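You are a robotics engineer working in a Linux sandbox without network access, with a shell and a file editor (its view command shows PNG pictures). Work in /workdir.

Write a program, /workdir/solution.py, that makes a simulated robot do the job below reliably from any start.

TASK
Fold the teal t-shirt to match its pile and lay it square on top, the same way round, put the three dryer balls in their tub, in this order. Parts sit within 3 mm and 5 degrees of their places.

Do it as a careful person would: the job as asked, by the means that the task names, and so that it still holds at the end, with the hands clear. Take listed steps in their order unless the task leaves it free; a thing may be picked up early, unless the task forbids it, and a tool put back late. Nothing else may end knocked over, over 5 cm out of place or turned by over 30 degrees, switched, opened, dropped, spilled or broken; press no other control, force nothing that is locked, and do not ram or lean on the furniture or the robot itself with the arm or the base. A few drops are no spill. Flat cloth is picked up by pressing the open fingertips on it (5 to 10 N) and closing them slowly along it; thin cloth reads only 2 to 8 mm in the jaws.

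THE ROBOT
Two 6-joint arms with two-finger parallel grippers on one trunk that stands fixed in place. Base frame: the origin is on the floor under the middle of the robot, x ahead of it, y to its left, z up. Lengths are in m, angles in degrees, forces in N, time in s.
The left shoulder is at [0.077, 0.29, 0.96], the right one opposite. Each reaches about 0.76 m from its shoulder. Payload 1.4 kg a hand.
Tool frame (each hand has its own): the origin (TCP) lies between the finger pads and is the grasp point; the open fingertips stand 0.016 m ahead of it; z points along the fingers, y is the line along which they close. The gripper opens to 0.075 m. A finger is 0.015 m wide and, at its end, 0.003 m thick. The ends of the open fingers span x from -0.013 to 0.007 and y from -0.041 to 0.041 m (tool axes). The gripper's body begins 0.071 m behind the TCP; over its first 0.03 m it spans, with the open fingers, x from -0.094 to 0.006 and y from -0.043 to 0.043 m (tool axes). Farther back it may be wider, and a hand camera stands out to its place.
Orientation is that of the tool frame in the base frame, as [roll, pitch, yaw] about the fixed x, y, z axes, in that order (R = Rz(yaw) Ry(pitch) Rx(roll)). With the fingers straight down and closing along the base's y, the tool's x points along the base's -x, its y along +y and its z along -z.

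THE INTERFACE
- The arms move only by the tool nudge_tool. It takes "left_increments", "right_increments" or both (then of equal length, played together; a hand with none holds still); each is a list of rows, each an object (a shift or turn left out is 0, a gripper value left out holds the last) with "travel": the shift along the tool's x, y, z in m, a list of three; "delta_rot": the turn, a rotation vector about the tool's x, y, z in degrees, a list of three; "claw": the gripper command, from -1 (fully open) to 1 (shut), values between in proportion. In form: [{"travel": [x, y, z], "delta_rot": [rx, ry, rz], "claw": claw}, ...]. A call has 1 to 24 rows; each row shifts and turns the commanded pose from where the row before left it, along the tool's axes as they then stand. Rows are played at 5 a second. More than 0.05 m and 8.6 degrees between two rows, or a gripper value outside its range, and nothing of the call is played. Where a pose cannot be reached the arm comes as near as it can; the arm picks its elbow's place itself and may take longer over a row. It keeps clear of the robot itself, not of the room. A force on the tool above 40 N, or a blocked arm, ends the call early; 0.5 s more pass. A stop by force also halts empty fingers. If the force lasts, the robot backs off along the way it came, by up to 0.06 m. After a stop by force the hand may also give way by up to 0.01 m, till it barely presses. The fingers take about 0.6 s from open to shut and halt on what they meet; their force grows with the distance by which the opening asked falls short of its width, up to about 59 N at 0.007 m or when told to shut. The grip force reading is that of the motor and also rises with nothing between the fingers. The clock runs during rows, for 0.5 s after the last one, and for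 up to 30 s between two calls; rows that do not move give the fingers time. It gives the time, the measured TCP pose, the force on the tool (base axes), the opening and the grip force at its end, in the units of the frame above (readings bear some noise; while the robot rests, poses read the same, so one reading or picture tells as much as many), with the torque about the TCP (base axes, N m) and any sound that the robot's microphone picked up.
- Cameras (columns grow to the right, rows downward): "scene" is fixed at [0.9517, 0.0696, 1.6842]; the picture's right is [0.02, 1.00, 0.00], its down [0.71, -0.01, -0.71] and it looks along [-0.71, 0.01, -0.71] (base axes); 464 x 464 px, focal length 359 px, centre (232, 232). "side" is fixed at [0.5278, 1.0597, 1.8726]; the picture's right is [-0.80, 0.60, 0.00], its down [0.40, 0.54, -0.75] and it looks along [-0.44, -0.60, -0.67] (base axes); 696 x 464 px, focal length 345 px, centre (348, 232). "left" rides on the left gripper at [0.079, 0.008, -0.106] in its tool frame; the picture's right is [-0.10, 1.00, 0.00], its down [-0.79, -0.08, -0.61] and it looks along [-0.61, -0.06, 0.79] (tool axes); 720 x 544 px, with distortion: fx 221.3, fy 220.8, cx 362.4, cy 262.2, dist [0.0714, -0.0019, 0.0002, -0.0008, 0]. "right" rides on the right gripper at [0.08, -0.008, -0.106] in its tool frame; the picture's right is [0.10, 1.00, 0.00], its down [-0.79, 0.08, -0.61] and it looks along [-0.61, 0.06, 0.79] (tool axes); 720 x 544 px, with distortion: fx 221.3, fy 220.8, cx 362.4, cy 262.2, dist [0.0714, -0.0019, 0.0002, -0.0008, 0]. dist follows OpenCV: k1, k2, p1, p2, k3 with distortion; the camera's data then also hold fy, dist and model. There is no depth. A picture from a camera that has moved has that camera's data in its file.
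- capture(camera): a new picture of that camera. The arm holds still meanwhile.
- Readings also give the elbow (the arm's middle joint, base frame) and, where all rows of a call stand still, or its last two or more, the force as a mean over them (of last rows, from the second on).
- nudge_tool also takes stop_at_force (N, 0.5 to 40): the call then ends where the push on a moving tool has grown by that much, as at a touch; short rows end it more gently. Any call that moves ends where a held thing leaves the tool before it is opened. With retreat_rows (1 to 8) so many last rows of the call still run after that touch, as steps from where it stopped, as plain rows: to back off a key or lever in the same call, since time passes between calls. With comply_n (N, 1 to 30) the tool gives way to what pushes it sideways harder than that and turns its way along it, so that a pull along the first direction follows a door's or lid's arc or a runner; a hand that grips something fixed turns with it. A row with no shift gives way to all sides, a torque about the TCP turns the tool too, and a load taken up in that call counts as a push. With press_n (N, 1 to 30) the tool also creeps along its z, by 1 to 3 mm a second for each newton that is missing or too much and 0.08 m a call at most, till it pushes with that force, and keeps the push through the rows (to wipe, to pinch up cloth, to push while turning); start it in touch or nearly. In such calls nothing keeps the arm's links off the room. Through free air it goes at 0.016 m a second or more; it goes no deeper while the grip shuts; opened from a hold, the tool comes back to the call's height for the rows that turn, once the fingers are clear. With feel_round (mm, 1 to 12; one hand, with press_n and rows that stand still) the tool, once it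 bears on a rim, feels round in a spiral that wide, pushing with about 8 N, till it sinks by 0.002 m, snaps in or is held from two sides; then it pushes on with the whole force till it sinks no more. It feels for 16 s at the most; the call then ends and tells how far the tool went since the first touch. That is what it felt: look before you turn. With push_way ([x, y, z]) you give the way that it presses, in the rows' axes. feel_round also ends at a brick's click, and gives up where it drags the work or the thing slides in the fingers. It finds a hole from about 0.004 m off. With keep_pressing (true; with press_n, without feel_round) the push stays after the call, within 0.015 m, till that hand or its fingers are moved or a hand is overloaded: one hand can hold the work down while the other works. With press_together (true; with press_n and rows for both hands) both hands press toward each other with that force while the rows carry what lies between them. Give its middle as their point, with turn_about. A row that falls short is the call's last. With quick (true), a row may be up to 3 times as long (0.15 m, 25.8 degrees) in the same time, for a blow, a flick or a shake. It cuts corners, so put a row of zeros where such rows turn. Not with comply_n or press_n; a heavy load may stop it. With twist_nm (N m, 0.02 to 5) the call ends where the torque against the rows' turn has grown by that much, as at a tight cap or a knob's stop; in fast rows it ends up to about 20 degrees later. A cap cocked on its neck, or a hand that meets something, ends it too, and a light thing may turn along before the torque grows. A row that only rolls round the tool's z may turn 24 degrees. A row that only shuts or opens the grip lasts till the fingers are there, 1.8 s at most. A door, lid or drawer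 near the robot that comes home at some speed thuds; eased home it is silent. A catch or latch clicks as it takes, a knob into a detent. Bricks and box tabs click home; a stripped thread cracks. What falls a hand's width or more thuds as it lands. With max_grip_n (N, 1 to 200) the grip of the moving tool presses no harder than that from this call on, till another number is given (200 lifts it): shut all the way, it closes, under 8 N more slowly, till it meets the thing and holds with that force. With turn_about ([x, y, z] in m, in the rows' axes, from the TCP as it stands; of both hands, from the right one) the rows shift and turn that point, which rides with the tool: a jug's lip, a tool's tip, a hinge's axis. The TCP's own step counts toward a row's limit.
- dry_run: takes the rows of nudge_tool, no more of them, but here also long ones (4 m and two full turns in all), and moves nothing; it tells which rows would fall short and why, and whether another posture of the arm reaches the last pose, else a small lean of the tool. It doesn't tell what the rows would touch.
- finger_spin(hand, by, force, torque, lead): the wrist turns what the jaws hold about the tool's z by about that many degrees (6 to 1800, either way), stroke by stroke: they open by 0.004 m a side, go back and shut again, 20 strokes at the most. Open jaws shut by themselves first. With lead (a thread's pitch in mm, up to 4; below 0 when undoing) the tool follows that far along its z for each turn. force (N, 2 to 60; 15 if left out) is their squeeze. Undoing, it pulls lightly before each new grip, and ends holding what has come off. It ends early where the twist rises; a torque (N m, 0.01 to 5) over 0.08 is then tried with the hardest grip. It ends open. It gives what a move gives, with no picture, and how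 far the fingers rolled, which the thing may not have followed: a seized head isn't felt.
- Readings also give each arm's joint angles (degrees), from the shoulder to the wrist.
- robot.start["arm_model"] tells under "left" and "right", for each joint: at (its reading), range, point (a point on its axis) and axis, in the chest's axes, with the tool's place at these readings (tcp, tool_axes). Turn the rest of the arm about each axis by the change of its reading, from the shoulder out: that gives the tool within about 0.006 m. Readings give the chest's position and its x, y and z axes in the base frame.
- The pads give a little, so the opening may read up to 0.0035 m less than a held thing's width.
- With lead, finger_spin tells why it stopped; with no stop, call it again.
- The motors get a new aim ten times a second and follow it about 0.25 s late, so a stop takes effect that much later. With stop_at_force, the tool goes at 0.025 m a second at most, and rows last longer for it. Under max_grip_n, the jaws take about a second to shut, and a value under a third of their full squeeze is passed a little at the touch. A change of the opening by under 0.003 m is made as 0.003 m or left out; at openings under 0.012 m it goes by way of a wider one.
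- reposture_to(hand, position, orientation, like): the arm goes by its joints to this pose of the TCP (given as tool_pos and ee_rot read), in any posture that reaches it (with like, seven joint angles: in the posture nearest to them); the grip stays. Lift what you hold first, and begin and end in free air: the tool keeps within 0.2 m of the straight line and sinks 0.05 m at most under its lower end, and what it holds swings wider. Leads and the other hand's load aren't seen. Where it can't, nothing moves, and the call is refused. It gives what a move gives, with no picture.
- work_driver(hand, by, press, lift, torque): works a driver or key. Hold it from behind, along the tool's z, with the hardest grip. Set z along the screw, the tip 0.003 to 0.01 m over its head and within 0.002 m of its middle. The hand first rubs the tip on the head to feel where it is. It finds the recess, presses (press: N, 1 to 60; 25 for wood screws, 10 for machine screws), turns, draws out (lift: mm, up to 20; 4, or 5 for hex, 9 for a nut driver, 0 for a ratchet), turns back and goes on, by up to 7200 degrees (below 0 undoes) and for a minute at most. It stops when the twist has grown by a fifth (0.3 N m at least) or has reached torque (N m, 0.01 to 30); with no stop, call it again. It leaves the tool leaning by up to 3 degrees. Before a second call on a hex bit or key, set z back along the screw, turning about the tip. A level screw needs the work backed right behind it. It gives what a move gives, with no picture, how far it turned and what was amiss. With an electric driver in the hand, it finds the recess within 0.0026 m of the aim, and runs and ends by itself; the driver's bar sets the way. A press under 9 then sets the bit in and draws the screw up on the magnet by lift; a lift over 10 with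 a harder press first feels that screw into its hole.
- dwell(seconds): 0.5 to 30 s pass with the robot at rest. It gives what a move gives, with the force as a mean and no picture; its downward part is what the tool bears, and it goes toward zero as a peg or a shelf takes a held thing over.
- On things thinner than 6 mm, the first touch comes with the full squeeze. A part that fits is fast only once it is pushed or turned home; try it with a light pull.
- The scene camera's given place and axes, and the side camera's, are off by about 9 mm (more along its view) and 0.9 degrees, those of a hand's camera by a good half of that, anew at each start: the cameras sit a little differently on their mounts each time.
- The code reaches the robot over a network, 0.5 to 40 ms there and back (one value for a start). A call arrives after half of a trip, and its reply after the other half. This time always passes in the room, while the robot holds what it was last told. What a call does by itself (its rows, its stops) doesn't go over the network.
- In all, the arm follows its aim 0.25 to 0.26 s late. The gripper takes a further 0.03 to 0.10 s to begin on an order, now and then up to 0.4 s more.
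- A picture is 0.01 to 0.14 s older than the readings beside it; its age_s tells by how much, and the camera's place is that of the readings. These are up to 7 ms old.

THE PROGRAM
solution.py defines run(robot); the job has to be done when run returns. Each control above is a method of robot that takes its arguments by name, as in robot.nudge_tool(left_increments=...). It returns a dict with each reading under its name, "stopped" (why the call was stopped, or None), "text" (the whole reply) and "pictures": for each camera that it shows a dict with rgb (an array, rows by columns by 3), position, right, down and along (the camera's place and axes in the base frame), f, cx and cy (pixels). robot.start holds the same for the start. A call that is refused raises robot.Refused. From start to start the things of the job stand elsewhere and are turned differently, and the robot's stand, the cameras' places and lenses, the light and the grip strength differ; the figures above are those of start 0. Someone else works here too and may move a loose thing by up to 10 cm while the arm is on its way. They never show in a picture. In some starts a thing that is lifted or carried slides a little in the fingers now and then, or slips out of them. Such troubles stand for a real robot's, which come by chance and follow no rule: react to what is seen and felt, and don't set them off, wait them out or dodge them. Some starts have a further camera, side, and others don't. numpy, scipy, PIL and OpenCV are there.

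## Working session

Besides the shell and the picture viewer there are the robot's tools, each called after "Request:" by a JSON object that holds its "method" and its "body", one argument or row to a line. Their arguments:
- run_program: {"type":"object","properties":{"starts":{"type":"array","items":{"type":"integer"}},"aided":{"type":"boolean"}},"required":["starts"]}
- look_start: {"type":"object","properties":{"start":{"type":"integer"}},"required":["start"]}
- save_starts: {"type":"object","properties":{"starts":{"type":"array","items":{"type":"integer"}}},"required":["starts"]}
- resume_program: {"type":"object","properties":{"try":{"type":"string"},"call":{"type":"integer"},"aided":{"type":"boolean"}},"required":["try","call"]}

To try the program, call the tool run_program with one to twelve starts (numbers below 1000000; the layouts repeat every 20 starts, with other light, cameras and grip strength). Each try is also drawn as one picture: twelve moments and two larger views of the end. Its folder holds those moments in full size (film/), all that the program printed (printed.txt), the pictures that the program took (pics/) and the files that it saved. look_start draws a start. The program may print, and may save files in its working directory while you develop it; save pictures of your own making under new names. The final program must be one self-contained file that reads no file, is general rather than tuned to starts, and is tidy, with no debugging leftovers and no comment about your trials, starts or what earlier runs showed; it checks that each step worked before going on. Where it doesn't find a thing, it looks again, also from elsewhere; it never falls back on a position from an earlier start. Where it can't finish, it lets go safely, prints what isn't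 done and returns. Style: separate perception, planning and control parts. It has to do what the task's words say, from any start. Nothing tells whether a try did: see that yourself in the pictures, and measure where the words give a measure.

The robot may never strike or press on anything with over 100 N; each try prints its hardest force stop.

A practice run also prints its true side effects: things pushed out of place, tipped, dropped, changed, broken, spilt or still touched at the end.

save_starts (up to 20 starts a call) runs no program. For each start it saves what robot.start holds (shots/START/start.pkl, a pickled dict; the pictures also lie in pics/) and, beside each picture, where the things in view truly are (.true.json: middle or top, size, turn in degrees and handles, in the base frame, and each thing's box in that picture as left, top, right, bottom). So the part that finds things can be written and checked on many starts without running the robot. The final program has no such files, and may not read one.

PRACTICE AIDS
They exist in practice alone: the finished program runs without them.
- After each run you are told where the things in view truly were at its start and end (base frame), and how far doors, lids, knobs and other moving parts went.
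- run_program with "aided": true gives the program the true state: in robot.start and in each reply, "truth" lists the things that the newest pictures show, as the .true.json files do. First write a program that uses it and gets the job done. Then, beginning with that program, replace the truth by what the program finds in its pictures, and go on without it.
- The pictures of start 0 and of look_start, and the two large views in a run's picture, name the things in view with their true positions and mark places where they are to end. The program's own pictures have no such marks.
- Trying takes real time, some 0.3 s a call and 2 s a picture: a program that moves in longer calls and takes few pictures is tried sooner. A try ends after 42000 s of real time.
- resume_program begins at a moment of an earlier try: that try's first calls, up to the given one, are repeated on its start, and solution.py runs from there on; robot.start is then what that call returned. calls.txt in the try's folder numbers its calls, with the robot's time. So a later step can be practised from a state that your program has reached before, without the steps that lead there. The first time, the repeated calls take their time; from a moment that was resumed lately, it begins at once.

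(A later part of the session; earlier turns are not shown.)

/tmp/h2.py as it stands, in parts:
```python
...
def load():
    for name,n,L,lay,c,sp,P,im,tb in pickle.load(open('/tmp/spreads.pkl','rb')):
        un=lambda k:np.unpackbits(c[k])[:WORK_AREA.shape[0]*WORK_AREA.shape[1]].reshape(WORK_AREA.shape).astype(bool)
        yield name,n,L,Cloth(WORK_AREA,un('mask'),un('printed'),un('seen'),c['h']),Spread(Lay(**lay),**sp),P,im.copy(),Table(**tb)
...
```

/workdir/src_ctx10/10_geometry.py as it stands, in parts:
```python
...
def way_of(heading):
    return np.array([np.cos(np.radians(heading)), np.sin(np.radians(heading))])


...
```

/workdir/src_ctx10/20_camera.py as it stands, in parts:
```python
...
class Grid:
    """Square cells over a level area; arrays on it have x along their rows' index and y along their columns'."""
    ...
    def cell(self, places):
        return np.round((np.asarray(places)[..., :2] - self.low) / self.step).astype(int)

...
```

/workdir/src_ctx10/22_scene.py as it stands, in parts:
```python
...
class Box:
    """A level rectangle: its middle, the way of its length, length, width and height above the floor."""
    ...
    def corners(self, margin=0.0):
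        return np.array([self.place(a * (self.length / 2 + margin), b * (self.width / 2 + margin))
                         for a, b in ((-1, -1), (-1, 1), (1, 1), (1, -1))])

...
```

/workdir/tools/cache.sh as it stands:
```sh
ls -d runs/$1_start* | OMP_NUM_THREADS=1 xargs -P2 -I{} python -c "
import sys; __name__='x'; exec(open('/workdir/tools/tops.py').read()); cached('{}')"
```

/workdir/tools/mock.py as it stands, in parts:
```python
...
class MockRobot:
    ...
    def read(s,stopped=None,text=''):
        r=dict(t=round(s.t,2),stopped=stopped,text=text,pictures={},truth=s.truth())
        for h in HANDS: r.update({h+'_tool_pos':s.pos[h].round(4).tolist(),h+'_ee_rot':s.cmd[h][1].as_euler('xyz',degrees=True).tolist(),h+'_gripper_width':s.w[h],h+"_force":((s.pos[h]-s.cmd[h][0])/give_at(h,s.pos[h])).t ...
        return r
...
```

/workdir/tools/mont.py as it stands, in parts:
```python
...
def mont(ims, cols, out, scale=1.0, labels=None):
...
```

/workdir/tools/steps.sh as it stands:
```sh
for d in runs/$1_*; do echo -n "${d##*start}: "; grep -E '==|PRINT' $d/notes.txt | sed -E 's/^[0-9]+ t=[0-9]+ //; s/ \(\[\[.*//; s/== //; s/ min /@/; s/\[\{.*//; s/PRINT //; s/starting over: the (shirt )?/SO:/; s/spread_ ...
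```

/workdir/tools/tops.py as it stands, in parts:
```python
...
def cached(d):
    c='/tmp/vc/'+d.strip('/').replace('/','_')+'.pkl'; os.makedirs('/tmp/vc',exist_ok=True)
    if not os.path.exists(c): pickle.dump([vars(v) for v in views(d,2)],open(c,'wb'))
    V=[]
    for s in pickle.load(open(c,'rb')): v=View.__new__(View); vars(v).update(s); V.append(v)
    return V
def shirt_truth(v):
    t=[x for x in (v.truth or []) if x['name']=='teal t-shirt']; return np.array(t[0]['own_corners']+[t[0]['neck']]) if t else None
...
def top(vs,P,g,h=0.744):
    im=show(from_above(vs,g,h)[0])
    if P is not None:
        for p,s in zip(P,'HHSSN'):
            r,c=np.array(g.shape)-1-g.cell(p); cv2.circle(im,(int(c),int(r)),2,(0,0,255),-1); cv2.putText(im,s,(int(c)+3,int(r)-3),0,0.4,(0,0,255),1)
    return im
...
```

Request:
{"method": "run_program", "body": {
  "starts": [60,61,62,63,64,65,68,69,70,72,74,75],
  "aided": true
}}

```text
start 60: the program ran to its end; ended at 395 s after 444 calls; force stops 0; side effects: none; picture: runs/016_start60/film.png
truly, at the start (base frame, m): teal t-shirt middle [0.421, 0.2, 0.775], its own corners (two of the hem, then the upper outer ends) [[0.502, 0.195, 0.742], [0.426, 0.177, 0.741], [0.404, 0.298, 0.741], [0.482, 0.127, 0.743]], the middle of its top edge [0.33, 0.253, 0.741], 17% lying open; dryer ball middle [0.55, -0.11, 0.773], turned -90.0 degrees; dryer ball middle [0.535, -0.19, 0.773], turned -50.0 degrees; dryer ball middle [0.47, -0.13, 0.773], turned -10.0 degrees; folded teal t-shirt middle [0.414, -0.381, 0.771], turned -84.0 degrees; folded teal t-shirt middle [0.428, -0.383, 0.75], turned -86.0 degrees
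truly, at the end (base frame, m): teal t-shirt middle [0.397, -0.368, 0.795], its own corners (two of the hem, then the upper outer ends) [[0.453, -0.242, 0.769], [0.466, -0.451, 0.786], [0.479, -0.392, 0.795], [0.478, -0.294, 0.788]], the middle of its top edge [0.537, -0.38, 0.78], 29% lying open; dryer ball middle [0.684, -0.17, 0.777], turned -87.0 degrees; dryer ball middle [0.66, -0.127, 0.777], turned -57.0 degrees; dryer ball middle [0.635, -0.174, 0.777], turned -15.0 degrees; folded teal t-shirt middle [0.414, -0.381, 0.771], turned -84.0 degrees; folded teal t-shirt middle [0.428, -0.383, 0.75], turned -86.0 degrees
min 114

start 61: the program ran to its end; ended at 616 s after 680 calls; force stops 0; side effects: wash tee is still touched; picture: runs/016_start61/film.png
truly, at the start (base frame, m): teal t-shirt middle [0.42, 0.22, 0.777], its own corners (two of the hem, then the upper outer ends) [[0.408, 0.287, 0.742], [0.438, 0.243, 0.742], [0.427, 0.111, 0.741], [0.357, 0.233, 0.745]], the middle of its top edge [0.414, 0.19, 0.803], 16% lying open; dryer ball middle [0.55, -0.11, 0.773], turned -90.0 degrees; dryer ball middle [0.535, -0.19, 0.773], turned -50.0 degrees; dryer ball middle [0.47, -0.13, 0.773], turned -10.0 degrees; folded teal t-shirt middle [0.391, -0.368, 0.771], turned -91.0 degrees; folded teal t-shirt middle [0.4, -0.377, 0.75], turned -93.0 degrees
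truly, at the end (base frame, m): teal t-shirt middle [0.508, -0.373, 0.875], its own corners (two of the hem, then the upper outer ends) [[0.396, -0.317, 0.783], [0.492, -0.429, 0.801], [0.471, -0.469, 0.926], [0.508, -0.241, 0.784]], the middle of its top edge [0.537, -0.397, 0.758], 20% lying open; dryer ball middle [0.55, -0.11, 0.773], turned -90.0 degrees; dryer ball middle [0.535, -0.19, 0.773], turned -50.0 degrees; dryer ball middle [0.47, -0.13, 0.773], turned -10.0 degrees; folded teal t-shirt middle [0.391, -0.368, 0.771], turned -91.0 degrees; folded teal t-shirt middle [0.4, -0.377, 0.75], turned -93.0 degrees; dryer ball board middle [0.59, -0.15, 0.744], turned -90.0 degrees; ball tub middle [0.675, -0.15, 0.769], turned -90.0 degrees; red shorts middle [0.712, -0.395, 0.773], its own corners (two of the hem, then the upper outer ends) [[0.663, -0.384, 0.741], [0.669, -0.502, 0.741], [0.778, -0.514, 0.744], [0.804, -0.366, 0.743]], the middle of its top edge [0.733, -0.471, 0.741], 18% lying open
late
min 179

start 62: the program ran to its end; ended at 581 s after 664 calls; force stops 0; side effects: wash tee is still touched; picture: runs/016_start62/film.png
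truly, at the start (base frame, m): teal t-shirt middle [0.42, 0.22, 0.777], its own corners (two of the hem, then the upper outer ends) [[0.408, 0.287, 0.742], [0.438, 0.243, 0.742], [0.427, 0.111, 0.741], [0.357, 0.233, 0.745]], the middle of its top edge [0.414, 0.19, 0.803], 16% lying open; dryer ball middle [0.55, -0.11, 0.773], turned -90.0 degrees; dryer ball middle [0.535, -0.19, 0.773], turned -50.0 degrees; dryer ball middle [0.47, -0.13, 0.773], turned -10.0 degrees; folded teal t-shirt middle [0.411, -0.381, 0.771], turned -97.0 degrees; folded teal t-shirt middle [0.42, -0.397, 0.75], turned -100.0 degrees
truly, at the end (base frame, m): teal t-shirt middle [0.446, 0.266, 0.748], its own corners (two of the hem, then the upper outer ends) [[0.656, 0.348, 0.762], [0.575, 0.128, 0.755], [0.36, 0.271, 0.767], [0.306, 0.274, 0.752]], the middle of its top edge [0.231, 0.251, 0.742], 54% lying open; dryer ball middle [0.55, -0.11, 0.773], turned -90.0 degrees; dryer ball middle [0.535, -0.19, 0.773], turned -50.0 degrees; dryer ball middle [0.47, -0.13, 0.773], turned -10.0 degrees; ball tub middle [0.675, -0.15, 0.769], turned -90.0 degrees; folded teal t-shirt middle [0.411, -0.381, 0.771], turned -97.0 degrees; dryer ball board middle [0.59, -0.15, 0.744], turned -90.0 degrees; folded teal t-shirt middle [0.42, -0.397, 0.75], turned -100.0 degrees
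late
min 178

start 63: the program ran to its end; ended at 550 s after 643 calls; force stops 0; side effects: none; picture: runs/016_start63/film.png
truly, at the start (base frame, m): teal t-shirt middle [0.42, 0.22, 0.777], its own corners (two of the hem, then the upper outer ends) [[0.408, 0.287, 0.742], [0.438, 0.243, 0.742], [0.427, 0.111, 0.741], [0.357, 0.233, 0.745]], the middle of its top edge [0.414, 0.19, 0.803], 16% lying open; dryer ball middle [0.55, -0.11, 0.773], turned -90.0 degrees; dryer ball middle [0.535, -0.19, 0.773], turned -50.0 degrees; dryer ball middle [0.47, -0.13, 0.773], turned -10.0 degrees; folded teal t-shirt middle [0.388, -0.371, 0.771], turned -86.0 degrees; folded teal t-shirt middle [0.4, -0.376, 0.75], turned -89.0 degrees
truly, at the end (base frame, m): teal t-shirt middle [0.363, -0.369, 0.796], its own corners (two of the hem, then the upper outer ends) [[0.492, -0.352, 0.806], [0.439, -0.443, 0.794], [0.456, -0.443, 0.789], [0.288, -0.36, 0.786]], the middle of its top edge [0.463, -0.323, 0.806], 28% lying open; dryer ball middle [0.638, -0.12, 0.778], turned -91.0 degrees; dryer ball middle [0.642, -0.194, 0.778], turned -50.0 degrees; dryer ball middle [0.713, -0.188, 0.777], turned -173.0 degrees; folded teal t-shirt middle [0.388, -0.371, 0.771], turned -86.0 degrees; folded teal t-shirt middle [0.4, -0.376, 0.75], turned -89.0 degrees
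truly, parts that move: dehumidifier switch turns from 0 (shut) to 50 (open) degrees: -0 at the start, -0 to -0 on the way, -0 at the end
min 155

start 64: the program ran to its end; ended at 419 s after 468 calls; force stops 0; side effects: none; picture: runs/016_start64/film.png
truly, at the start (base frame, m): teal t-shirt middle [0.421, 0.2, 0.775], its own corners (two of the hem, then the upper outer ends) [[0.502, 0.195, 0.742], [0.426, 0.177, 0.741], [0.404, 0.298, 0.741], [0.482, 0.127, 0.743]], the middle of its top edge [0.33, 0.253, 0.741], 17% lying open; dryer ball middle [0.55, -0.11, 0.773], turned -90.0 degrees; dryer ball middle [0.535, -0.19, 0.773], turned -50.0 degrees; dryer ball middle [0.47, -0.13, 0.773], turned -10.0 degrees; folded teal t-shirt middle [0.368, -0.387, 0.771], turned -88.0 degrees; folded teal t-shirt middle [0.378, -0.394, 0.75], turned -91.0 degrees
truly, at the end (base frame, m): teal t-shirt middle [0.348, -0.374, 0.784], its own corners (two of the hem, then the upper outer ends) [[0.48, -0.293, 0.784], [0.409, -0.479, 0.783], [0.39, -0.414, 0.787], [0.452, -0.273, 0.743]], the middle of its top edge [0.469, -0.409, 0.783], 36% lying open; dryer ball middle [0.677, -0.107, 0.777], turned -67.0 degrees; dryer ball middle [0.648, -0.194, 0.777], turned -54.0 degrees; dryer ball middle [0.707, -0.162, 0.777], turned -162.0 degrees; folded teal t-shirt middle [0.368, -0.387, 0.771], turned -88.0 degrees; folded teal t-shirt middle [0.378, -0.394, 0.75], turned -91.0 degrees
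min 109

start 65: the program ran to its end; ended at 628 s after 719 calls; force stops 0; side effects: none; picture: runs/016_start65/film.png
truly, at the start (base frame, m): teal t-shirt middle [0.42, 0.22, 0.777], its own corners (two of the hem, then the upper outer ends) [[0.408, 0.287, 0.742], [0.438, 0.243, 0.742], [0.427, 0.111, 0.741], [0.357, 0.233, 0.745]], the middle of its top edge [0.414, 0.19, 0.803], 16% lying open; dryer ball middle [0.55, -0.11, 0.773], turned -90.0 degrees; dryer ball middle [0.535, -0.19, 0.773], turned -50.0 degrees; dryer ball middle [0.47, -0.13, 0.773], turned -10.0 degrees; folded teal t-shirt middle [0.409, -0.387, 0.771], turned -82.0 degrees; folded teal t-shirt middle [0.423, -0.388, 0.75], turned -84.0 degrees
truly, at the end (base frame, m): teal t-shirt middle [0.408, 0.268, 0.754], its own corners (two of the hem, then the upper outer ends) [[0.474, 0.366, 0.753], [0.519, 0.167, 0.751], [0.374, 0.225, 0.745], [0.441, 0.362, 0.766]], the middle of its top edge [0.539, 0.284, 0.746], 32% lying open; dryer ball middle [0.55, -0.11, 0.773], turned -90.0 degrees; dryer ball middle [0.535, -0.19, 0.773], turned -50.0 degrees; dryer ball middle [0.47, -0.13, 0.773], turned -10.0 degrees; dryer ball board middle [0.59, -0.15, 0.744], turned -90.0 degrees; ball tub middle [0.675, -0.15, 0.769], turned -90.0 degrees
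truly, parts that move: dehumidifier switch turns from 0 (shut) to 50 (open) degrees: -0 at the start, -0 to -0 on the way, -0 at the end
late
min 178

start 68: the program ran to its end; ended at 333 s after 393 calls; force stops 0; side effects: none; picture: runs/016_start68/film.png
truly, at the start (base frame, m): teal t-shirt middle [0.421, 0.2, 0.775], its own corners (two of the hem, then the upper outer ends) [[0.502, 0.195, 0.742], [0.426, 0.177, 0.741], [0.404, 0.298, 0.741], [0.482, 0.127, 0.743]], the middle of its top edge [0.33, 0.253, 0.741], 17% lying open; dryer ball middle [0.55, -0.11, 0.773], turned -90.0 degrees; dryer ball middle [0.535, -0.19, 0.773], turned -50.0 degrees; dryer ball middle [0.47, -0.13, 0.773], turned -10.0 degrees; folded teal t-shirt middle [0.372, -0.38, 0.771], turned -90.0 degrees; folded teal t-shirt middle [0.382, -0.388, 0.75], turned -92.0 degrees
truly, at the end (base frame, m): teal t-shirt middle [0.347, -0.381, 0.797], its own corners (two of the hem, then the upper outer ends) [[0.46, -0.357, 0.795], [0.445, -0.452, 0.799], [0.376, -0.436, 0.793], [0.335, -0.261, 0.777]], the middle of its top edge [0.459, -0.377, 0.805], 26% lying open; dryer ball middle [0.64, -0.109, 0.777], turned -88.0 degrees; dryer ball middle [0.644, -0.193, 0.777], turned -55.0 degrees; dryer ball middle [0.71, -0.192, 0.776], turned 170.0 degrees; folded teal t-shirt middle [0.372, -0.38, 0.771], turned -90.0 degrees; folded teal t-shirt middle [0.382, -0.388, 0.75], turned -92.0 degrees
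min 90

start 69: the program ran to its end; ended at 330 s after 394 calls; force stops 0; side effects: none; picture: runs/016_start69/film.png
truly, at the start (base frame, m): teal t-shirt middle [0.421, 0.2, 0.775], its own corners (two of the hem, then the upper outer ends) [[0.502, 0.195, 0.742], [0.426, 0.177, 0.741], [0.404, 0.298, 0.741], [0.482, 0.127, 0.743]], the middle of its top edge [0.33, 0.253, 0.741], 17% lying open; dryer ball middle [0.55, -0.11, 0.773], turned -90.0 degrees; dryer ball middle [0.535, -0.19, 0.773], turned -50.0 degrees; dryer ball middle [0.47, -0.13, 0.773], turned -10.0 degrees; folded teal t-shirt middle [0.379, -0.385, 0.771], turned -86.0 degrees; folded teal t-shirt middle [0.392, -0.389, 0.75], turned -88.0 degrees
truly, at the end (base frame, m): teal t-shirt middle [0.338, -0.386, 0.797], its own corners (two of the hem, then the upper outer ends) [[0.435, -0.358, 0.787], [0.424, -0.472, 0.789], [0.427, -0.507, 0.746], [0.356, -0.375, 0.793]], the middle of its top edge [0.439, -0.343, 0.803], 26% lying open; dryer ball middle [0.635, -0.158, 0.778], turned -99.0 degrees; dryer ball middle [0.674, -0.127, 0.777], turned -91.0 degrees; dryer ball middle [0.671, -0.193, 0.777], turned 9.0 degrees; folded teal t-shirt middle [0.379, -0.385, 0.771], turned -86.0 degrees; folded teal t-shirt middle [0.392, -0.389, 0.75], turned -88.0 degrees
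min 92

start 70: the program ran to its end; ended at 357 s after 401 calls; force stops 0; side effects: none; picture: runs/016_start70/film.png
truly, at the start (base frame, m): teal t-shirt middle [0.42, 0.22, 0.777], its own corners (two of the hem, then the upper outer ends) [[0.408, 0.287, 0.742], [0.438, 0.243, 0.742], [0.427, 0.111, 0.741], [0.357, 0.233, 0.745]], the middle of its top edge [0.414, 0.19, 0.803], 16% lying open; dryer ball middle [0.55, -0.11, 0.773], turned -90.0 degrees; dryer ball middle [0.535, -0.19, 0.773], turned -50.0 degrees; dryer ball middle [0.47, -0.13, 0.773], turned -10.0 degrees; folded teal t-shirt middle [0.413, -0.38, 0.771], turned -95.0 degrees; folded teal t-shirt middle [0.422, -0.393, 0.75], turned -97.0 degrees
truly, at the end (base frame, m): teal t-shirt middle [0.387, -0.392, 0.794], its own corners (two of the hem, then the upper outer ends) [[0.515, -0.295, 0.792], [0.461, -0.523, 0.75], [0.438, -0.452, 0.794], [0.44, -0.347, 0.81]], the middle of its top edge [0.491, -0.423, 0.793], 30% lying open; dryer ball middle [0.706, -0.176, 0.777], turned -86.0 degrees; dryer ball middle [0.652, -0.131, 0.778], turned -55.0 degrees; dryer ball middle [0.646, -0.181, 0.777], turned 2.0 degrees; folded teal t-shirt middle [0.413, -0.38, 0.771], turned -95.0 degrees; folded teal t-shirt middle [0.422, -0.393, 0.75], turned -97.0 degrees
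min 103

start 72: the program ran to its end; ended at 363 s after 421 calls; force stops 0; side effects: none; picture: runs/016_start72/film.png
truly, at the start (base frame, m): teal t-shirt middle [0.421, 0.2, 0.775], its own corners (two of the hem, then the upper outer ends) [[0.502, 0.195, 0.742], [0.426, 0.177, 0.741], [0.404, 0.298, 0.741], [0.482, 0.127, 0.743]], the middle of its top edge [0.33, 0.253, 0.741], 17% lying open; dryer ball middle [0.55, -0.11, 0.773], turned -90.0 degrees; dryer ball middle [0.535, -0.19, 0.773], turned -50.0 degrees; dryer ball middle [0.47, -0.13, 0.773], turned -10.0 degrees; folded teal t-shirt middle [0.38, -0.377, 0.771], turned -91.0 degrees; folded teal t-shirt middle [0.389, -0.386, 0.75], turned -93.0 degrees
truly, at the end (base frame, m): teal t-shirt middle [0.35, -0.385, 0.794], its own corners (two of the hem, then the upper outer ends) [[0.444, -0.381, 0.795], [0.42, -0.522, 0.755], [0.391, -0.483, 0.782], [0.383, -0.275, 0.75]], the middle of its top edge [0.485, -0.389, 0.784], 31% lying open; dryer ball middle [0.713, -0.178, 0.778], turned -88.0 degrees; dryer ball middle [0.711, -0.12, 0.777], turned -39.0 degrees; dryer ball middle [0.65, -0.162, 0.777], turned 4.0 degrees; folded teal t-shirt middle [0.38, -0.377, 0.771], turned -91.0 degrees; folded teal t-shirt middle [0.389, -0.386, 0.75], turned -93.0 degrees
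min 106

start 74: the program ran to its end; ended at 485 s after 544 calls; force stops 0; side effects: none; picture: runs/016_start74/film.png
truly, at the start (base frame, m): teal t-shirt middle [0.44, 0.2, 0.777], its own corners (two of the hem, then the upper outer ends) [[0.452, 0.133, 0.742], [0.422, 0.177, 0.742], [0.433, 0.309, 0.741], [0.503, 0.187, 0.745]], the middle of its top edge [0.446, 0.23, 0.803], 17% lying open; dryer ball middle [0.55, -0.11, 0.773], turned -90.0 degrees; dryer ball middle [0.535, -0.19, 0.773], turned -50.0 degrees; dryer ball middle [0.47, -0.13, 0.773], turned -10.0 degrees; folded teal t-shirt middle [0.404, -0.371, 0.771], turned -88.0 degrees; folded teal t-shirt middle [0.414, -0.377, 0.75], turned -90.0 degrees
truly, at the end (base frame, m): teal t-shirt middle [0.532, 0.245, 0.746], its own corners (two of the hem, then the upper outer ends) [[0.299, 0.068, 0.748], [0.289, 0.385, 0.75], [0.631, 0.477, 0.747], [0.659, 0.001, 0.756]], the middle of its top edge [0.638, 0.261, 0.746], 84% lying open; dryer ball middle [0.55, -0.11, 0.773], turned -90.0 degrees; dryer ball middle [0.535, -0.19, 0.773], turned -50.0 degrees; dryer ball middle [0.47, -0.13, 0.773], turned -10.0 degrees; folded teal t-shirt middle [0.404, -0.371, 0.771], turned -88.0 degrees; folded teal t-shirt middle [0.414, -0.377, 0.75], turned -90.0 degrees
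truly, parts that move: dehumidifier switch turns from 0 (shut) to 50 (open) degrees: -0 at the start, -0 to -0 on the way, -0 at the end
min 154

start 75: the program ran to its end; ended at 619 s after 696 calls; force stops 0; side effects: none; picture: runs/016_start75/film.png
truly, at the start (base frame, m): teal t-shirt middle [0.44, 0.2, 0.777], its own corners (two of the hem, then the upper outer ends) [[0.452, 0.133, 0.742], [0.422, 0.177, 0.742], [0.433, 0.309, 0.741], [0.503, 0.187, 0.745]], the middle of its top edge [0.446, 0.23, 0.803], 17% lying open; dryer ball middle [0.55, -0.11, 0.773], turned -90.0 degrees; dryer ball middle [0.535, -0.19, 0.773], turned -50.0 degrees; dryer ball middle [0.47, -0.13, 0.773], turned -10.0 degrees; folded teal t-shirt middle [0.385, -0.37, 0.771], turned -92.0 degrees; folded teal t-shirt middle [0.394, -0.38, 0.75], turned -95.0 degrees
truly, at the end (base frame, m): teal t-shirt middle [0.363, -0.35, 0.791], its own corners (two of the hem, then the upper outer ends) [[0.459, -0.351, 0.796], [0.381, -0.426, 0.791], [0.434, -0.44, 0.785], [0.44, -0.272, 0.783]], the middle of its top edge [0.494, -0.374, 0.784], 32% lying open; dryer ball middle [0.691, -0.177, 0.777], turned -89.0 degrees; dryer ball middle [0.636, -0.121, 0.777], turned -55.0 degrees; dryer ball middle [0.635, -0.192, 0.777], turned -29.0 degrees; folded teal t-shirt middle [0.385, -0.37, 0.771], turned -92.0 degrees; folded teal t-shirt middle [0.394, -0.38, 0.75], turned -95.0 degrees
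truly, parts that move: dehumidifier switch turns from 0 (shut) to 50 (open) degrees: -0 at the start, -0 to -0 on the way, -0 at the end
min 173
```

```bash
cd /workdir; bash tools/steps.sh 016 900; time bash tools/cache.sh 016
```

```text
60: OPEN@1;sp@29;sp@42;measure@52;sleeves@53;hem@65;hem: the left hand gets no cloth between its fingers;hem@73;draw_clear@84;across@87;stack@97;check_stack@109;balls ;Done: the shirt lies on its pile and the balls are in their tub.;

61: OPEN@1;sp@28;sp@37;measure@46;sleeves@46;hem@57;hem: the left hand gets no cloth between its fingers;hem@64;hem: the left hand gets no cloth between its fingers;hem@70;hem: the left hand gets no cloth between its fingers;SO:step does not come off;OPEN@76;sp@99;sp@106;SO:would come to lie front up;OPEN@107;sp@118;sp@125;measure@132;sleeves@132;hem@147;hem: stopped in row 5 (left hand): the held thing left the tool; the commanded pose is now the measured one;hem@161;draw_clear@166;across@168;stack@174;

62: OPEN@1;sp@28;sp@39;measure@47;sleeves@47;hem@59;hem: the left hand gets no cloth between its fingers;hem@67;hem: the left hand gets no cloth between its fingers;hem@76;hem: stopped in row 5 (left hand): the held thing left the tool; the commanded pose is now the measured one;SO:step does not come off;OPEN@82;sp@103;sp@109;SO:would come to lie front up;OPEN@109;sp@121;sp@131;sp@148;sp@157;measure@164;sleeves@165;hem@174;hem: the left hand gets no cloth between its fingers;hem@177;

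63: OPEN@1;sp@28;sp@41;sp@49;sp: the hands cannot carry the shirt that way;sp@54;SO:does not come open;OPEN@54;sp@75;sp@86;SO:would come to lie front up;OPEN@86;sp@98;sp@106;measure@113;sleeves@113;hem@120;draw_clear@124;across@126;stack@131;check_stack@149;balls ;Done: the shirt lies on its pile and the balls are in their tub.;

64: OPEN@1;sp@29;sp@39;measure@47;sleeves@47;hem@58;hem: the left hand gets no cloth between its fingers;hem@62;hem: the left hand gets no cloth between its fingers;hem@68;draw_clear@77;across@81;stack@90;check_stack@104;balls ;Done: the shirt lies on its pile and the balls are in their tub.;

65: OPEN@1;sp@27;sp@38;measure@46;sleeves@47;hem@57;hem: stopped in row 1 (left hand): the held thing left the tool; the commanded pose is now the measured one;hem@59;hem: the left hand gets no cloth between its fingers;hem@67;hem: the left hand gets no cloth between its fingers;SO:step does not come off;OPEN@74;sp@95;measure@103;sp@103;sp@109;sp@116;SO:does not come open;OPEN@116;sp@130;sp@140;measure@151;sleeves@151;hem@160;draw_clear@171;across@174;stack@178;

68: OPEN@1;sp@28;sp@37;measure@45;sleeves@46;hem@56;draw_clear@61;across@63;stack@71;check_stack@85;balls ;balls: a ball is no longer where it was seen;Done: the shirt lies on its pile and the balls are in their tub.;

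69: OPEN@1;sp@28;sp@38;measure@46;sleeves@46;hem@58;draw_clear@63;across@65;stack@73;check_stack@87;balls ;balls: a ball is no longer where it was seen;Done: the shirt lies on its pile and the balls are in their tub.;

70: OPEN@1;sp@28;sp@38;measure@46;sleeves@47;hem@57;draw_clear@68;across@71;stack@86;check_stack@98;balls ;Done: the shirt lies on its pile and the balls are in their tub.;

72: OPEN@1;sp@29;sp@41;measure@51;sleeves@51;hem@61;draw_clear@68;across@70;stack@89;check_stack@101;balls ;balls: a ball is no longer where it was seen;Done: the shirt lies on its pile and the balls are in their tub.;

74: OPEN@1;sp@28;sp@39;SO:does not come open;OPEN@40;sp@59;sp@67;SO:would come to lie front up;OPEN@68;sp@87;sp@94;sp@105;SO:does not come open;OPEN@105;sp@121;measure@128;sp@128;SO:does not come open;OPEN@128;sp@145;sp@154;SO:would come to lie front up;Not done: the shirt is not folded and on its pile; the balls are not in their tub;

75: OPEN@1;sp@37;sp@49;measure@59;sleeves@60;hem@72;hem: the left hand gets no cloth between its fingers;hem@80;hem: the left hand gets no cloth between its fingers;hem@85;hem: the left hand gets no cloth between its fingers;SO:step does not come off;OPEN@89;sp@112;measure@120;sleeves@120;hem@128;draw_clear@143;across@147;stack@155;check_stack@168;balls ;Done: the shirt lies on its pile and the balls are in their tub.;

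real	0m32.588s
user	0m53.321s
sys	0m4.972s
```

```bash
cd /workdir; cat > tools/stacks.py <<'EOF'
"stacks.py NNN: strip, packet and stack from above"
__name__='x'
exec(open('/workdir/tools/tops.py').read())
import glob
ims=[];L=[]
def pair(V,step,hand,last=True):
    W=[v for v in V if step in v.stack and v.hand==hand and 'find' in v.stack]
    return (W[-2:] if last else W[:2]) if len(W)>1 else None
def pic(vs,c,h,size=(0.19,0.19),step=0.00125):
    g=Grid(np.array(c)-size,np.array(c)+size,step); im=top(vs,shirt_truth(vs[-1]),g,h); return im,g
for d in sorted(glob.glob(f'runs/{sys.argv[1]}_*')):
    if len(sys.argv)>2 and d.split('start')[1] not in sys.argv[2:]: continue
    V=cached(d); S=pair(V,'check_stack','right'); n=d.split('start')[1]
    if not S: continue
    A=[v for v in V if v.hand=='left' and 'find' in v.stack and v.n<S[0].n]
    P=A[-2:]; T=[v for v in A if 'stack' not in v.stack][-2:]
    ims+=[pic(T,(0.49,0.28),0.746,(0.28,0.19),0.00184)[0],pic(P,(0.43,0.28),0.756)[0]]
    t=[x for x in S[-1].truth if x['name']=='folded teal t-shirt'] or [x for x in load(d)[0]['truth'] if x['name']=='folded teal t-shirt']
    t=max(t,key=lambda x:x['centre'][2]); im,g=pic(S,t['centre'][:2],0.8)
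    b=Box(np.array(t['centre'][:2]),way_of(t['yaw']+90),0.244,0.215,0)
    cv2.polylines(im,[np.array([(np.array(g.shape)-1-g.cell(p))[::-1] for p in b.corners()])],True,(0,255,255),1)
    ims.append(im); L+=[n,'','']
mont(ims,9,'view/a.png',0.72,L)
EOF
python - <<'EOF'
import pickle
f=open('/workdir/runs/016_start60/log.pkl','rb'); e=pickle.load(f); print([t for t in e['truth'] if 'fold' in t['name']])
EOF
cat tools/mont.py; python tools/stacks.py 016
```

```text
[{'name': 'folded teal t-shirt', 'centre': [0.414, -0.381, 0.771], 'size': [0.215, 0.244, 0.021], 'yaw': -84.0, 'tilt': 0, 'foot_top_z': [0.761, 0.781]}, {'name': 'folded teal t-shirt', 'centre': [0.428, -0.383, 0.75], 'size': [0.215, 0.244, 0.021], 'yaw': -86.0, 'tilt': 0, 'foot_top_z': [0.738, 0.762]}]
import sys, cv2, numpy as np
def mont(ims, cols, out, scale=1.0, labels=None):
    ims=[cv2.imread(i) if isinstance(i,str) else i for i in ims]
    ims=[cv2.resize(i,None,fx=scale,fy=scale,interpolation=cv2.INTER_AREA if scale<1 else cv2.INTER_CUBIC) for i in ims]
    h=max(i.shape[0] for i in ims); w=max(i.shape[1] for i in ims)
    rows=(len(ims)+cols-1)//cols
    M=np.zeros((rows*h,cols*w,3),np.uint8)
    for k,i in enumerate(ims):
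        if i.ndim==2: i=cv2.cvtColor(i,cv2.COLOR_GRAY2BGR)
        r,c=divmod(k,cols); M[r*h:r*h+i.shape[0],c*w:c*w+i.shape[1]]=i
        if labels: cv2.putText(M,str(labels[k]),(c*w+4,r*h+16),0,0.55,(0,0,0),3); cv2.putText(M,str(labels[k]),(c*w+4,r*h+16),0,0.55,(0,255,255),1)
    cv2.imwrite(out,M)
if __name__=='__main__':
    import os
    mont(sys.argv[4:],int(sys.argv[2]),sys.argv[1],float(sys.argv[3]),[os.path.basename(a)[:-4] for a in sys.argv[4:]])
```

```bash
cd /workdir; sed -i "s/mont(ims,9,'view\/a.png',0.72,L)/mont(ims,6,'view\/a.png',1.0,L)/" tools/stacks.py; python tools/stacks.py 016; grep -h variant runs/016_*/notes.txt | cut -c60-
```

```text
 'TAPER': 0.0, 'SWEEP': 0.035, 'LAST_PITCH': 0.0}
 'TAPER': -0.06, 'SWEEP': 0.035, 'LAST_PITCH': 15.0}
 'TAPER': 0.0, 'SWEEP': 0.0, 'LAST_PITCH': 0.0}
 'TAPER': -0.06, 'SWEEP': 0.0, 'LAST_PITCH': 15.0}
 'TAPER': 0.0, 'SWEEP': 0.035, 'LAST_PITCH': 15.0}
 'TAPER': -0.06, 'SWEEP': 0.035, 'LAST_PITCH': 0.0}
 'TAPER': 0.0, 'SWEEP': 0.0, 'LAST_PITCH': 15.0}
 'TAPER': -0.06, 'SWEEP': 0.0, 'LAST_PITCH': 0.0}
 'TAPER': 0.0, 'SWEEP': 0.035, 'LAST_PITCH': 0.0}
 'TAPER': -0.06, 'SWEEP': 0.035, 'LAST_PITCH': 15.0}
 'TAPER': 0.0, 'SWEEP': 0.0, 'LAST_PITCH': 0.0}
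 'TAPER': -0.06, 'SWEEP': 0.0, 'LAST_PITCH': 15.0}
```

View /workdir/view/a.png

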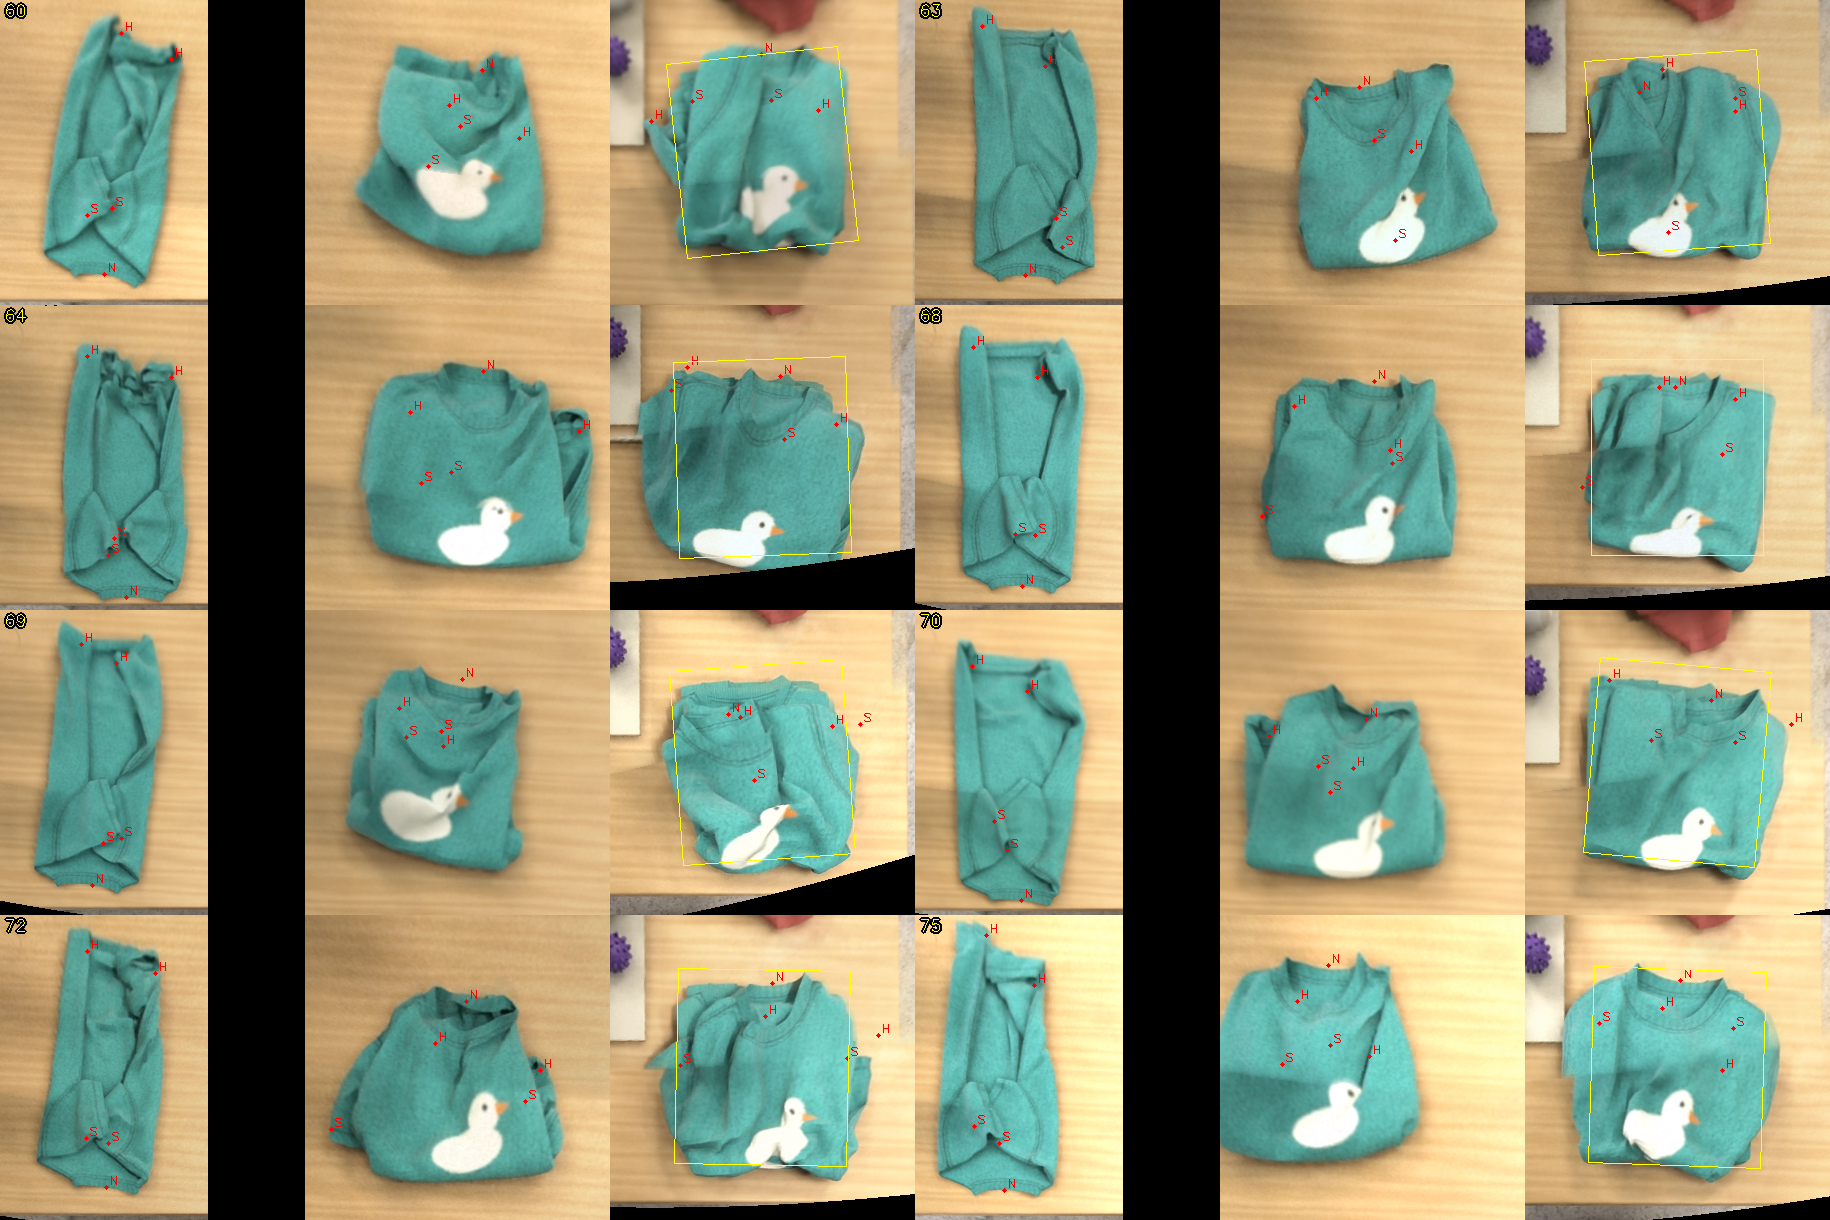

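```bash
cd /workdir; for n in 68 64; do awk '/== fold_across/{f=1} f' runs/016_start$n/notes.txt | cut -c1-300 | grep -vE 'body|balls|closer' | head -22; done; ls runs/016_start68/pics | tail -70 | tr '\n' ' '
```

```text
231 t=197 == fold_across min 63 ([[692, 365, 748], [637, 247, 747], [348, 286, 767], [346, 250, 760], [252, 274, 742]], 0.779)
231 t=197   strip Box([0.487, 0.278] hd -179.7 L 0.474 W 0.219) match 0.90
231 t=197   box Box([0.487, 0.278] hd -179.7 L 0.474 W 0.219) match 0.90 length 0.450
239 t=205   pressed [('left', 8.1, [0.001, 0.0, 0.004], 0.741), ('right', 8.0, [0.009, 0.026, 0.033], 0.746)]
240 t=206   held {'left': [0.283, 0.353], 'right': [0.278, 0.22]} [(0.002, 21, -83), (0.0029, 33, 90)] ([[690, 364, 749], [634, 248, 747], [344, 289, 766], [343, 253, 759], [260, 281, 745]], 0.778)
244 t=209   carried [[[0.275, 0.355, 1.038], [0.272, 0.218, 1.038]]] at [[0.274, 0.356, 1.033], [0.271, 0.218, 1.033]] [0.0017, 0.0029] ([[495, 378, 748], [437, 263, 749], [350, 295, 918], [342, 386, 868], [259, 283, 1033]], 1.044)
247 t=210   hem -0.223 expected -0.231
251 t=214   carried [[[0.306, 0.356, 0.947], [0.302, 0.218, 0.947]], [[0.4, 0.356, 0.906], [0.396, 0.219, 0.906]], [[0.503, 0.357, 0.77], [0.499, 0.219, 0.77]]] at [[0.502, 0.359, 0.771], [0.496, 0.223, 0.775]] [0.0017, 0.0029] ([[494, 378, 746], [443, 261, 751], [423, 256, 745], [356, 418, 744], [4
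256 t=218   let go ([[494, 378, 747], [439, 258, 750], [422, 255, 746], [356, 417, 742], [525, 278, 742]], 0.787)
256 t=218 == stack min 71 ([[494, 378, 747], [439, 258, 750], [422, 255, 746], [356, 417, 742], [525, 278, 742]], 0.787)
266 t=225   pile Box([0.371, -0.38] hd -0.1 L 0.225 W 0.202)
272 t=229   box Box([0.414, 0.296] hd 0.0 L 0.223 W 0.231) match 0.91 length 0.226
280 t=237   pressed [('left', 11.4, [0.004, 0.001, 0.01], 0.746), ('right', 8.0, [0.011, 0.023, 0.039], 0.75)]
281 t=238   held {'left': [0.326, 0.374], 'right': [0.32, 0.234]} [(0.0064, 21, -83), (0.0064, 37, 83)] ([[495, 375, 748], [432, 257, 749], [416, 254, 748], [359, 418, 741], [517, 276, 742]], 0.789)
285 t=241   carried [[[0.424, 0.376, 0.913], [0.422, 0.232, 0.913]], [[0.381, 0.376, 1.062], [0.378, 0.232, 1.062]]] at [[0.38, 0.377, 1.059], [0.375, 0.232, 1.055]] [0.0061, 0.0064] ([[372, 364, 858], [384, 276, 857], [376, 260, 938], [370, 415, 1007], [405, 310, 854]], 1.082)
290 t=250   carried [[[0.306, -0.3, 1.072], [0.299, -0.444, 1.072]], [[0.502, -0.301, 1.022], [0.495, -0.445, 1.022]], [[0.286, -0.3, 0.826], [0.279, -0.444, 0.826]]] at [[0.289, -0.3, 0.829], [0.282, -0.442, 0.826]] [0.0061, 0.0061] ([[473, -356, 795], [463, -445, 798], [390, -433, 793], [343, -261
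294 t=251   carried [[[0.264, -0.3, 0.796], [0.256, -0.445, 0.799]]] at [[0.269, -0.301, 0.803], [0.257, -0.444, 0.8]] [0.0061, 0.0061] ([[460, -357, 795], [443, -453, 802], [375, -436, 793], [331, -262, 776], [458, -378, 806]], 0.851)
298 t=253   let go ([[460, -357, 795], [445, -452, 799], [376, -436, 793], [335, -261, 777], [459, -377, 805]], 0.846)
298 t=253 == check_stack min 85 ([[460, -357, 795], [445, -452, 799], [376, -436, 793], [335, -261, 777], [459, -377, 805]], 0.846)
393 t=333 missing 0
393 t=333   let go ([[460, -357, 795], [445, -452, 799], [376, -436, 793], [335, -261, 777], [459, -377, 805]], 0.846)
313 t=278 == fold_across min 81 ([[675, 310, 747], [636, 156, 752], [340, 261, 745], [309, 272, 750], [232, 239, 742]], 0.778)
319 t=282   strip Box([0.462, 0.245] hd -178.2 L 0.461 W 0.217) match 0.89
319 t=282   box Box([0.462, 0.245] hd -178.2 L 0.461 W 0.217) match 0.89 length 0.457
327 t=290   pressed [('left', 19.1, [0.001, -0.001, 0.009], 0.747), ('right', 8.5, [0.006, 0.017, 0.025], 0.743)]
328 t=295   held {'left': [0.285, 0.316], 'right': [0.265, 0.181]} [(0.0026, 25, -83), (0.004, 29, -270)] ([[675, 310, 747], [636, 156, 751], [341, 264, 745], [312, 274, 750], [256, 250, 748]], 0.778)
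332 t=298   carried [[[0.281, 0.318, 1.028], [0.27, 0.179, 1.028]]] at [[0.28, 0.318, 1.027], [0.267, 0.18, 1.023]] [0.0026, 0.004] ([[484, 340, 749], [455, 128, 752], [266, 267, 919], [263, 277, 960], [255, 251, 1016]], 1.041)
335 t=299   hem -0.227 expected -0.215
339 t=302   carried [[[0.328, 0.32, 0.934], [0.316, 0.181, 0.934]], [[0.414, 0.322, 0.895], [0.403, 0.183, 0.895]], [[0.511, 0.325, 0.771], [0.5, 0.186, 0.771]]] at [[0.51, 0.323, 0.775], [0.499, 0.187, 0.775]] [0.0026, 0.004] ([[487, 339, 747], [461, 129, 762], [412, 287, 752], [399, 325, 752], [48
344 t=306   let go ([[486, 339, 747], [463, 128, 766], [411, 288, 752], [398, 325, 753], [538, 248, 749]], 0.794)
344 t=306 == stack min 90 ([[486, 339, 747], [463, 128, 766], [411, 288, 752], [398, 325, 753], [538, 248, 749]], 0.794)
354 t=313   pile Box([0.366, -0.383] hd 1.1 L 0.223 W 0.198)
360 t=318   box Box([0.418, 0.254] hd 0.0 L 0.239 W 0.276) match 0.89 length 0.248
368 t=325   pressed [('left', 14.3, [0.002, -0.0, 0.011], 0.748), ('right', 7.8, [0.01, 0.02, 0.027], 0.742)]
369 t=326   held {'left': [0.33, 0.333], 'right': [0.316, 0.197]} [(0.004, 26, -83), (0.0036, 30, 82)] ([[485, 340, 747], [452, 126, 764], [411, 290, 752], [397, 326, 751], [533, 248, 749]], 0.788)
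373 t=329   carried [[[0.445, 0.335, 0.932], [0.439, 0.195, 0.932]], [[0.397, 0.335, 1.083], [0.392, 0.195, 1.083]]] at [[0.394, 0.334, 1.082], [0.391, 0.197, 1.072]] [0.004, 0.0036] ([[360, 320, 861], [344, 195, 865], [384, 258, 939], [371, 405, 866], [426, 249, 854]], 1.102)
378 t=338   carried [[[0.293, -0.303, 1.093], [0.282, -0.444, 1.093]], [[0.511, -0.299, 1.043], [0.5, -0.44, 1.043]], [[0.273, -0.304, 0.825], [0.262, -0.445, 0.825]]] at [[0.269, -0.319, 0.842], [0.258, -0.428, 0.826]] [0.004, 0.0036] ([[489, -296, 779], [419, -476, 783], [400, -410, 786], [459, -2
382 t=340   carried [[[0.257, -0.29, 0.78], [0.246, -0.461, 0.797]]] at [[0.251, -0.32, 0.808], [0.24, -0.434, 0.799]] [0.004, 0.0036] ([[479, -293, 784], [409, -479, 783], [390, -414, 787], [452, -273, 743], [469, -409, 783]], 0.823)
387 t=348   let go ([[480, -293, 784], [409, -479, 783], [390, -414, 787], [452, -273, 743], [469, -409, 783]], 0.824)
387 t=348 == check_stack min 104 ([[480, -293, 784], [409, -479, 783], [390, -414, 787], [452, -273, 743], [469, -409, 783]], 0.824)
468 t=418 missing 0
468 t=418   let go ([[480, -293, 784], [409, -479, 783], [390, -414, 787], [452, -273, 743], [469, -409, 783]], 0.824)
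295_left.json 295_left.png 298_left.json 298_left.png 304_left.json 304_left.png 305_right.json 305_right.png 311_scene.json 311_scene.png 312_side.json 312_side.png 316_scene.json 316_scene.png 317_side.json 317_side.png 320_scene.json 320_scene.png 321_side.json 321_side.png 322_scene.json 322_scene.png 323_side.json 323_side.png 329_right.json 329_right.png 332_right.json 332_right.png 333_scene.json 333_scene.png 334_side.json 334_side.png 337_right.json 337_right.png 340_right.json 340_right.png 343_right.json 343_right.png 347_right.json 347_right.png 359_right.json 359_right.png 362_right.json 362_right.png 365_right.json 365_right.png 370_right.json 370_right.png 381_right.json 381_right.png 384_right.json 384_right.png 388_right.json 388_right.png 392_right.json 392_right.png 396_right.json 396_right.png 399_right.json 399_right.png 402_right.json 402_right.png 406_right.json 406_right.png 418_right.json 418_right.png 421_right.json 421_right.png 424_right.json 424_right.png 
```

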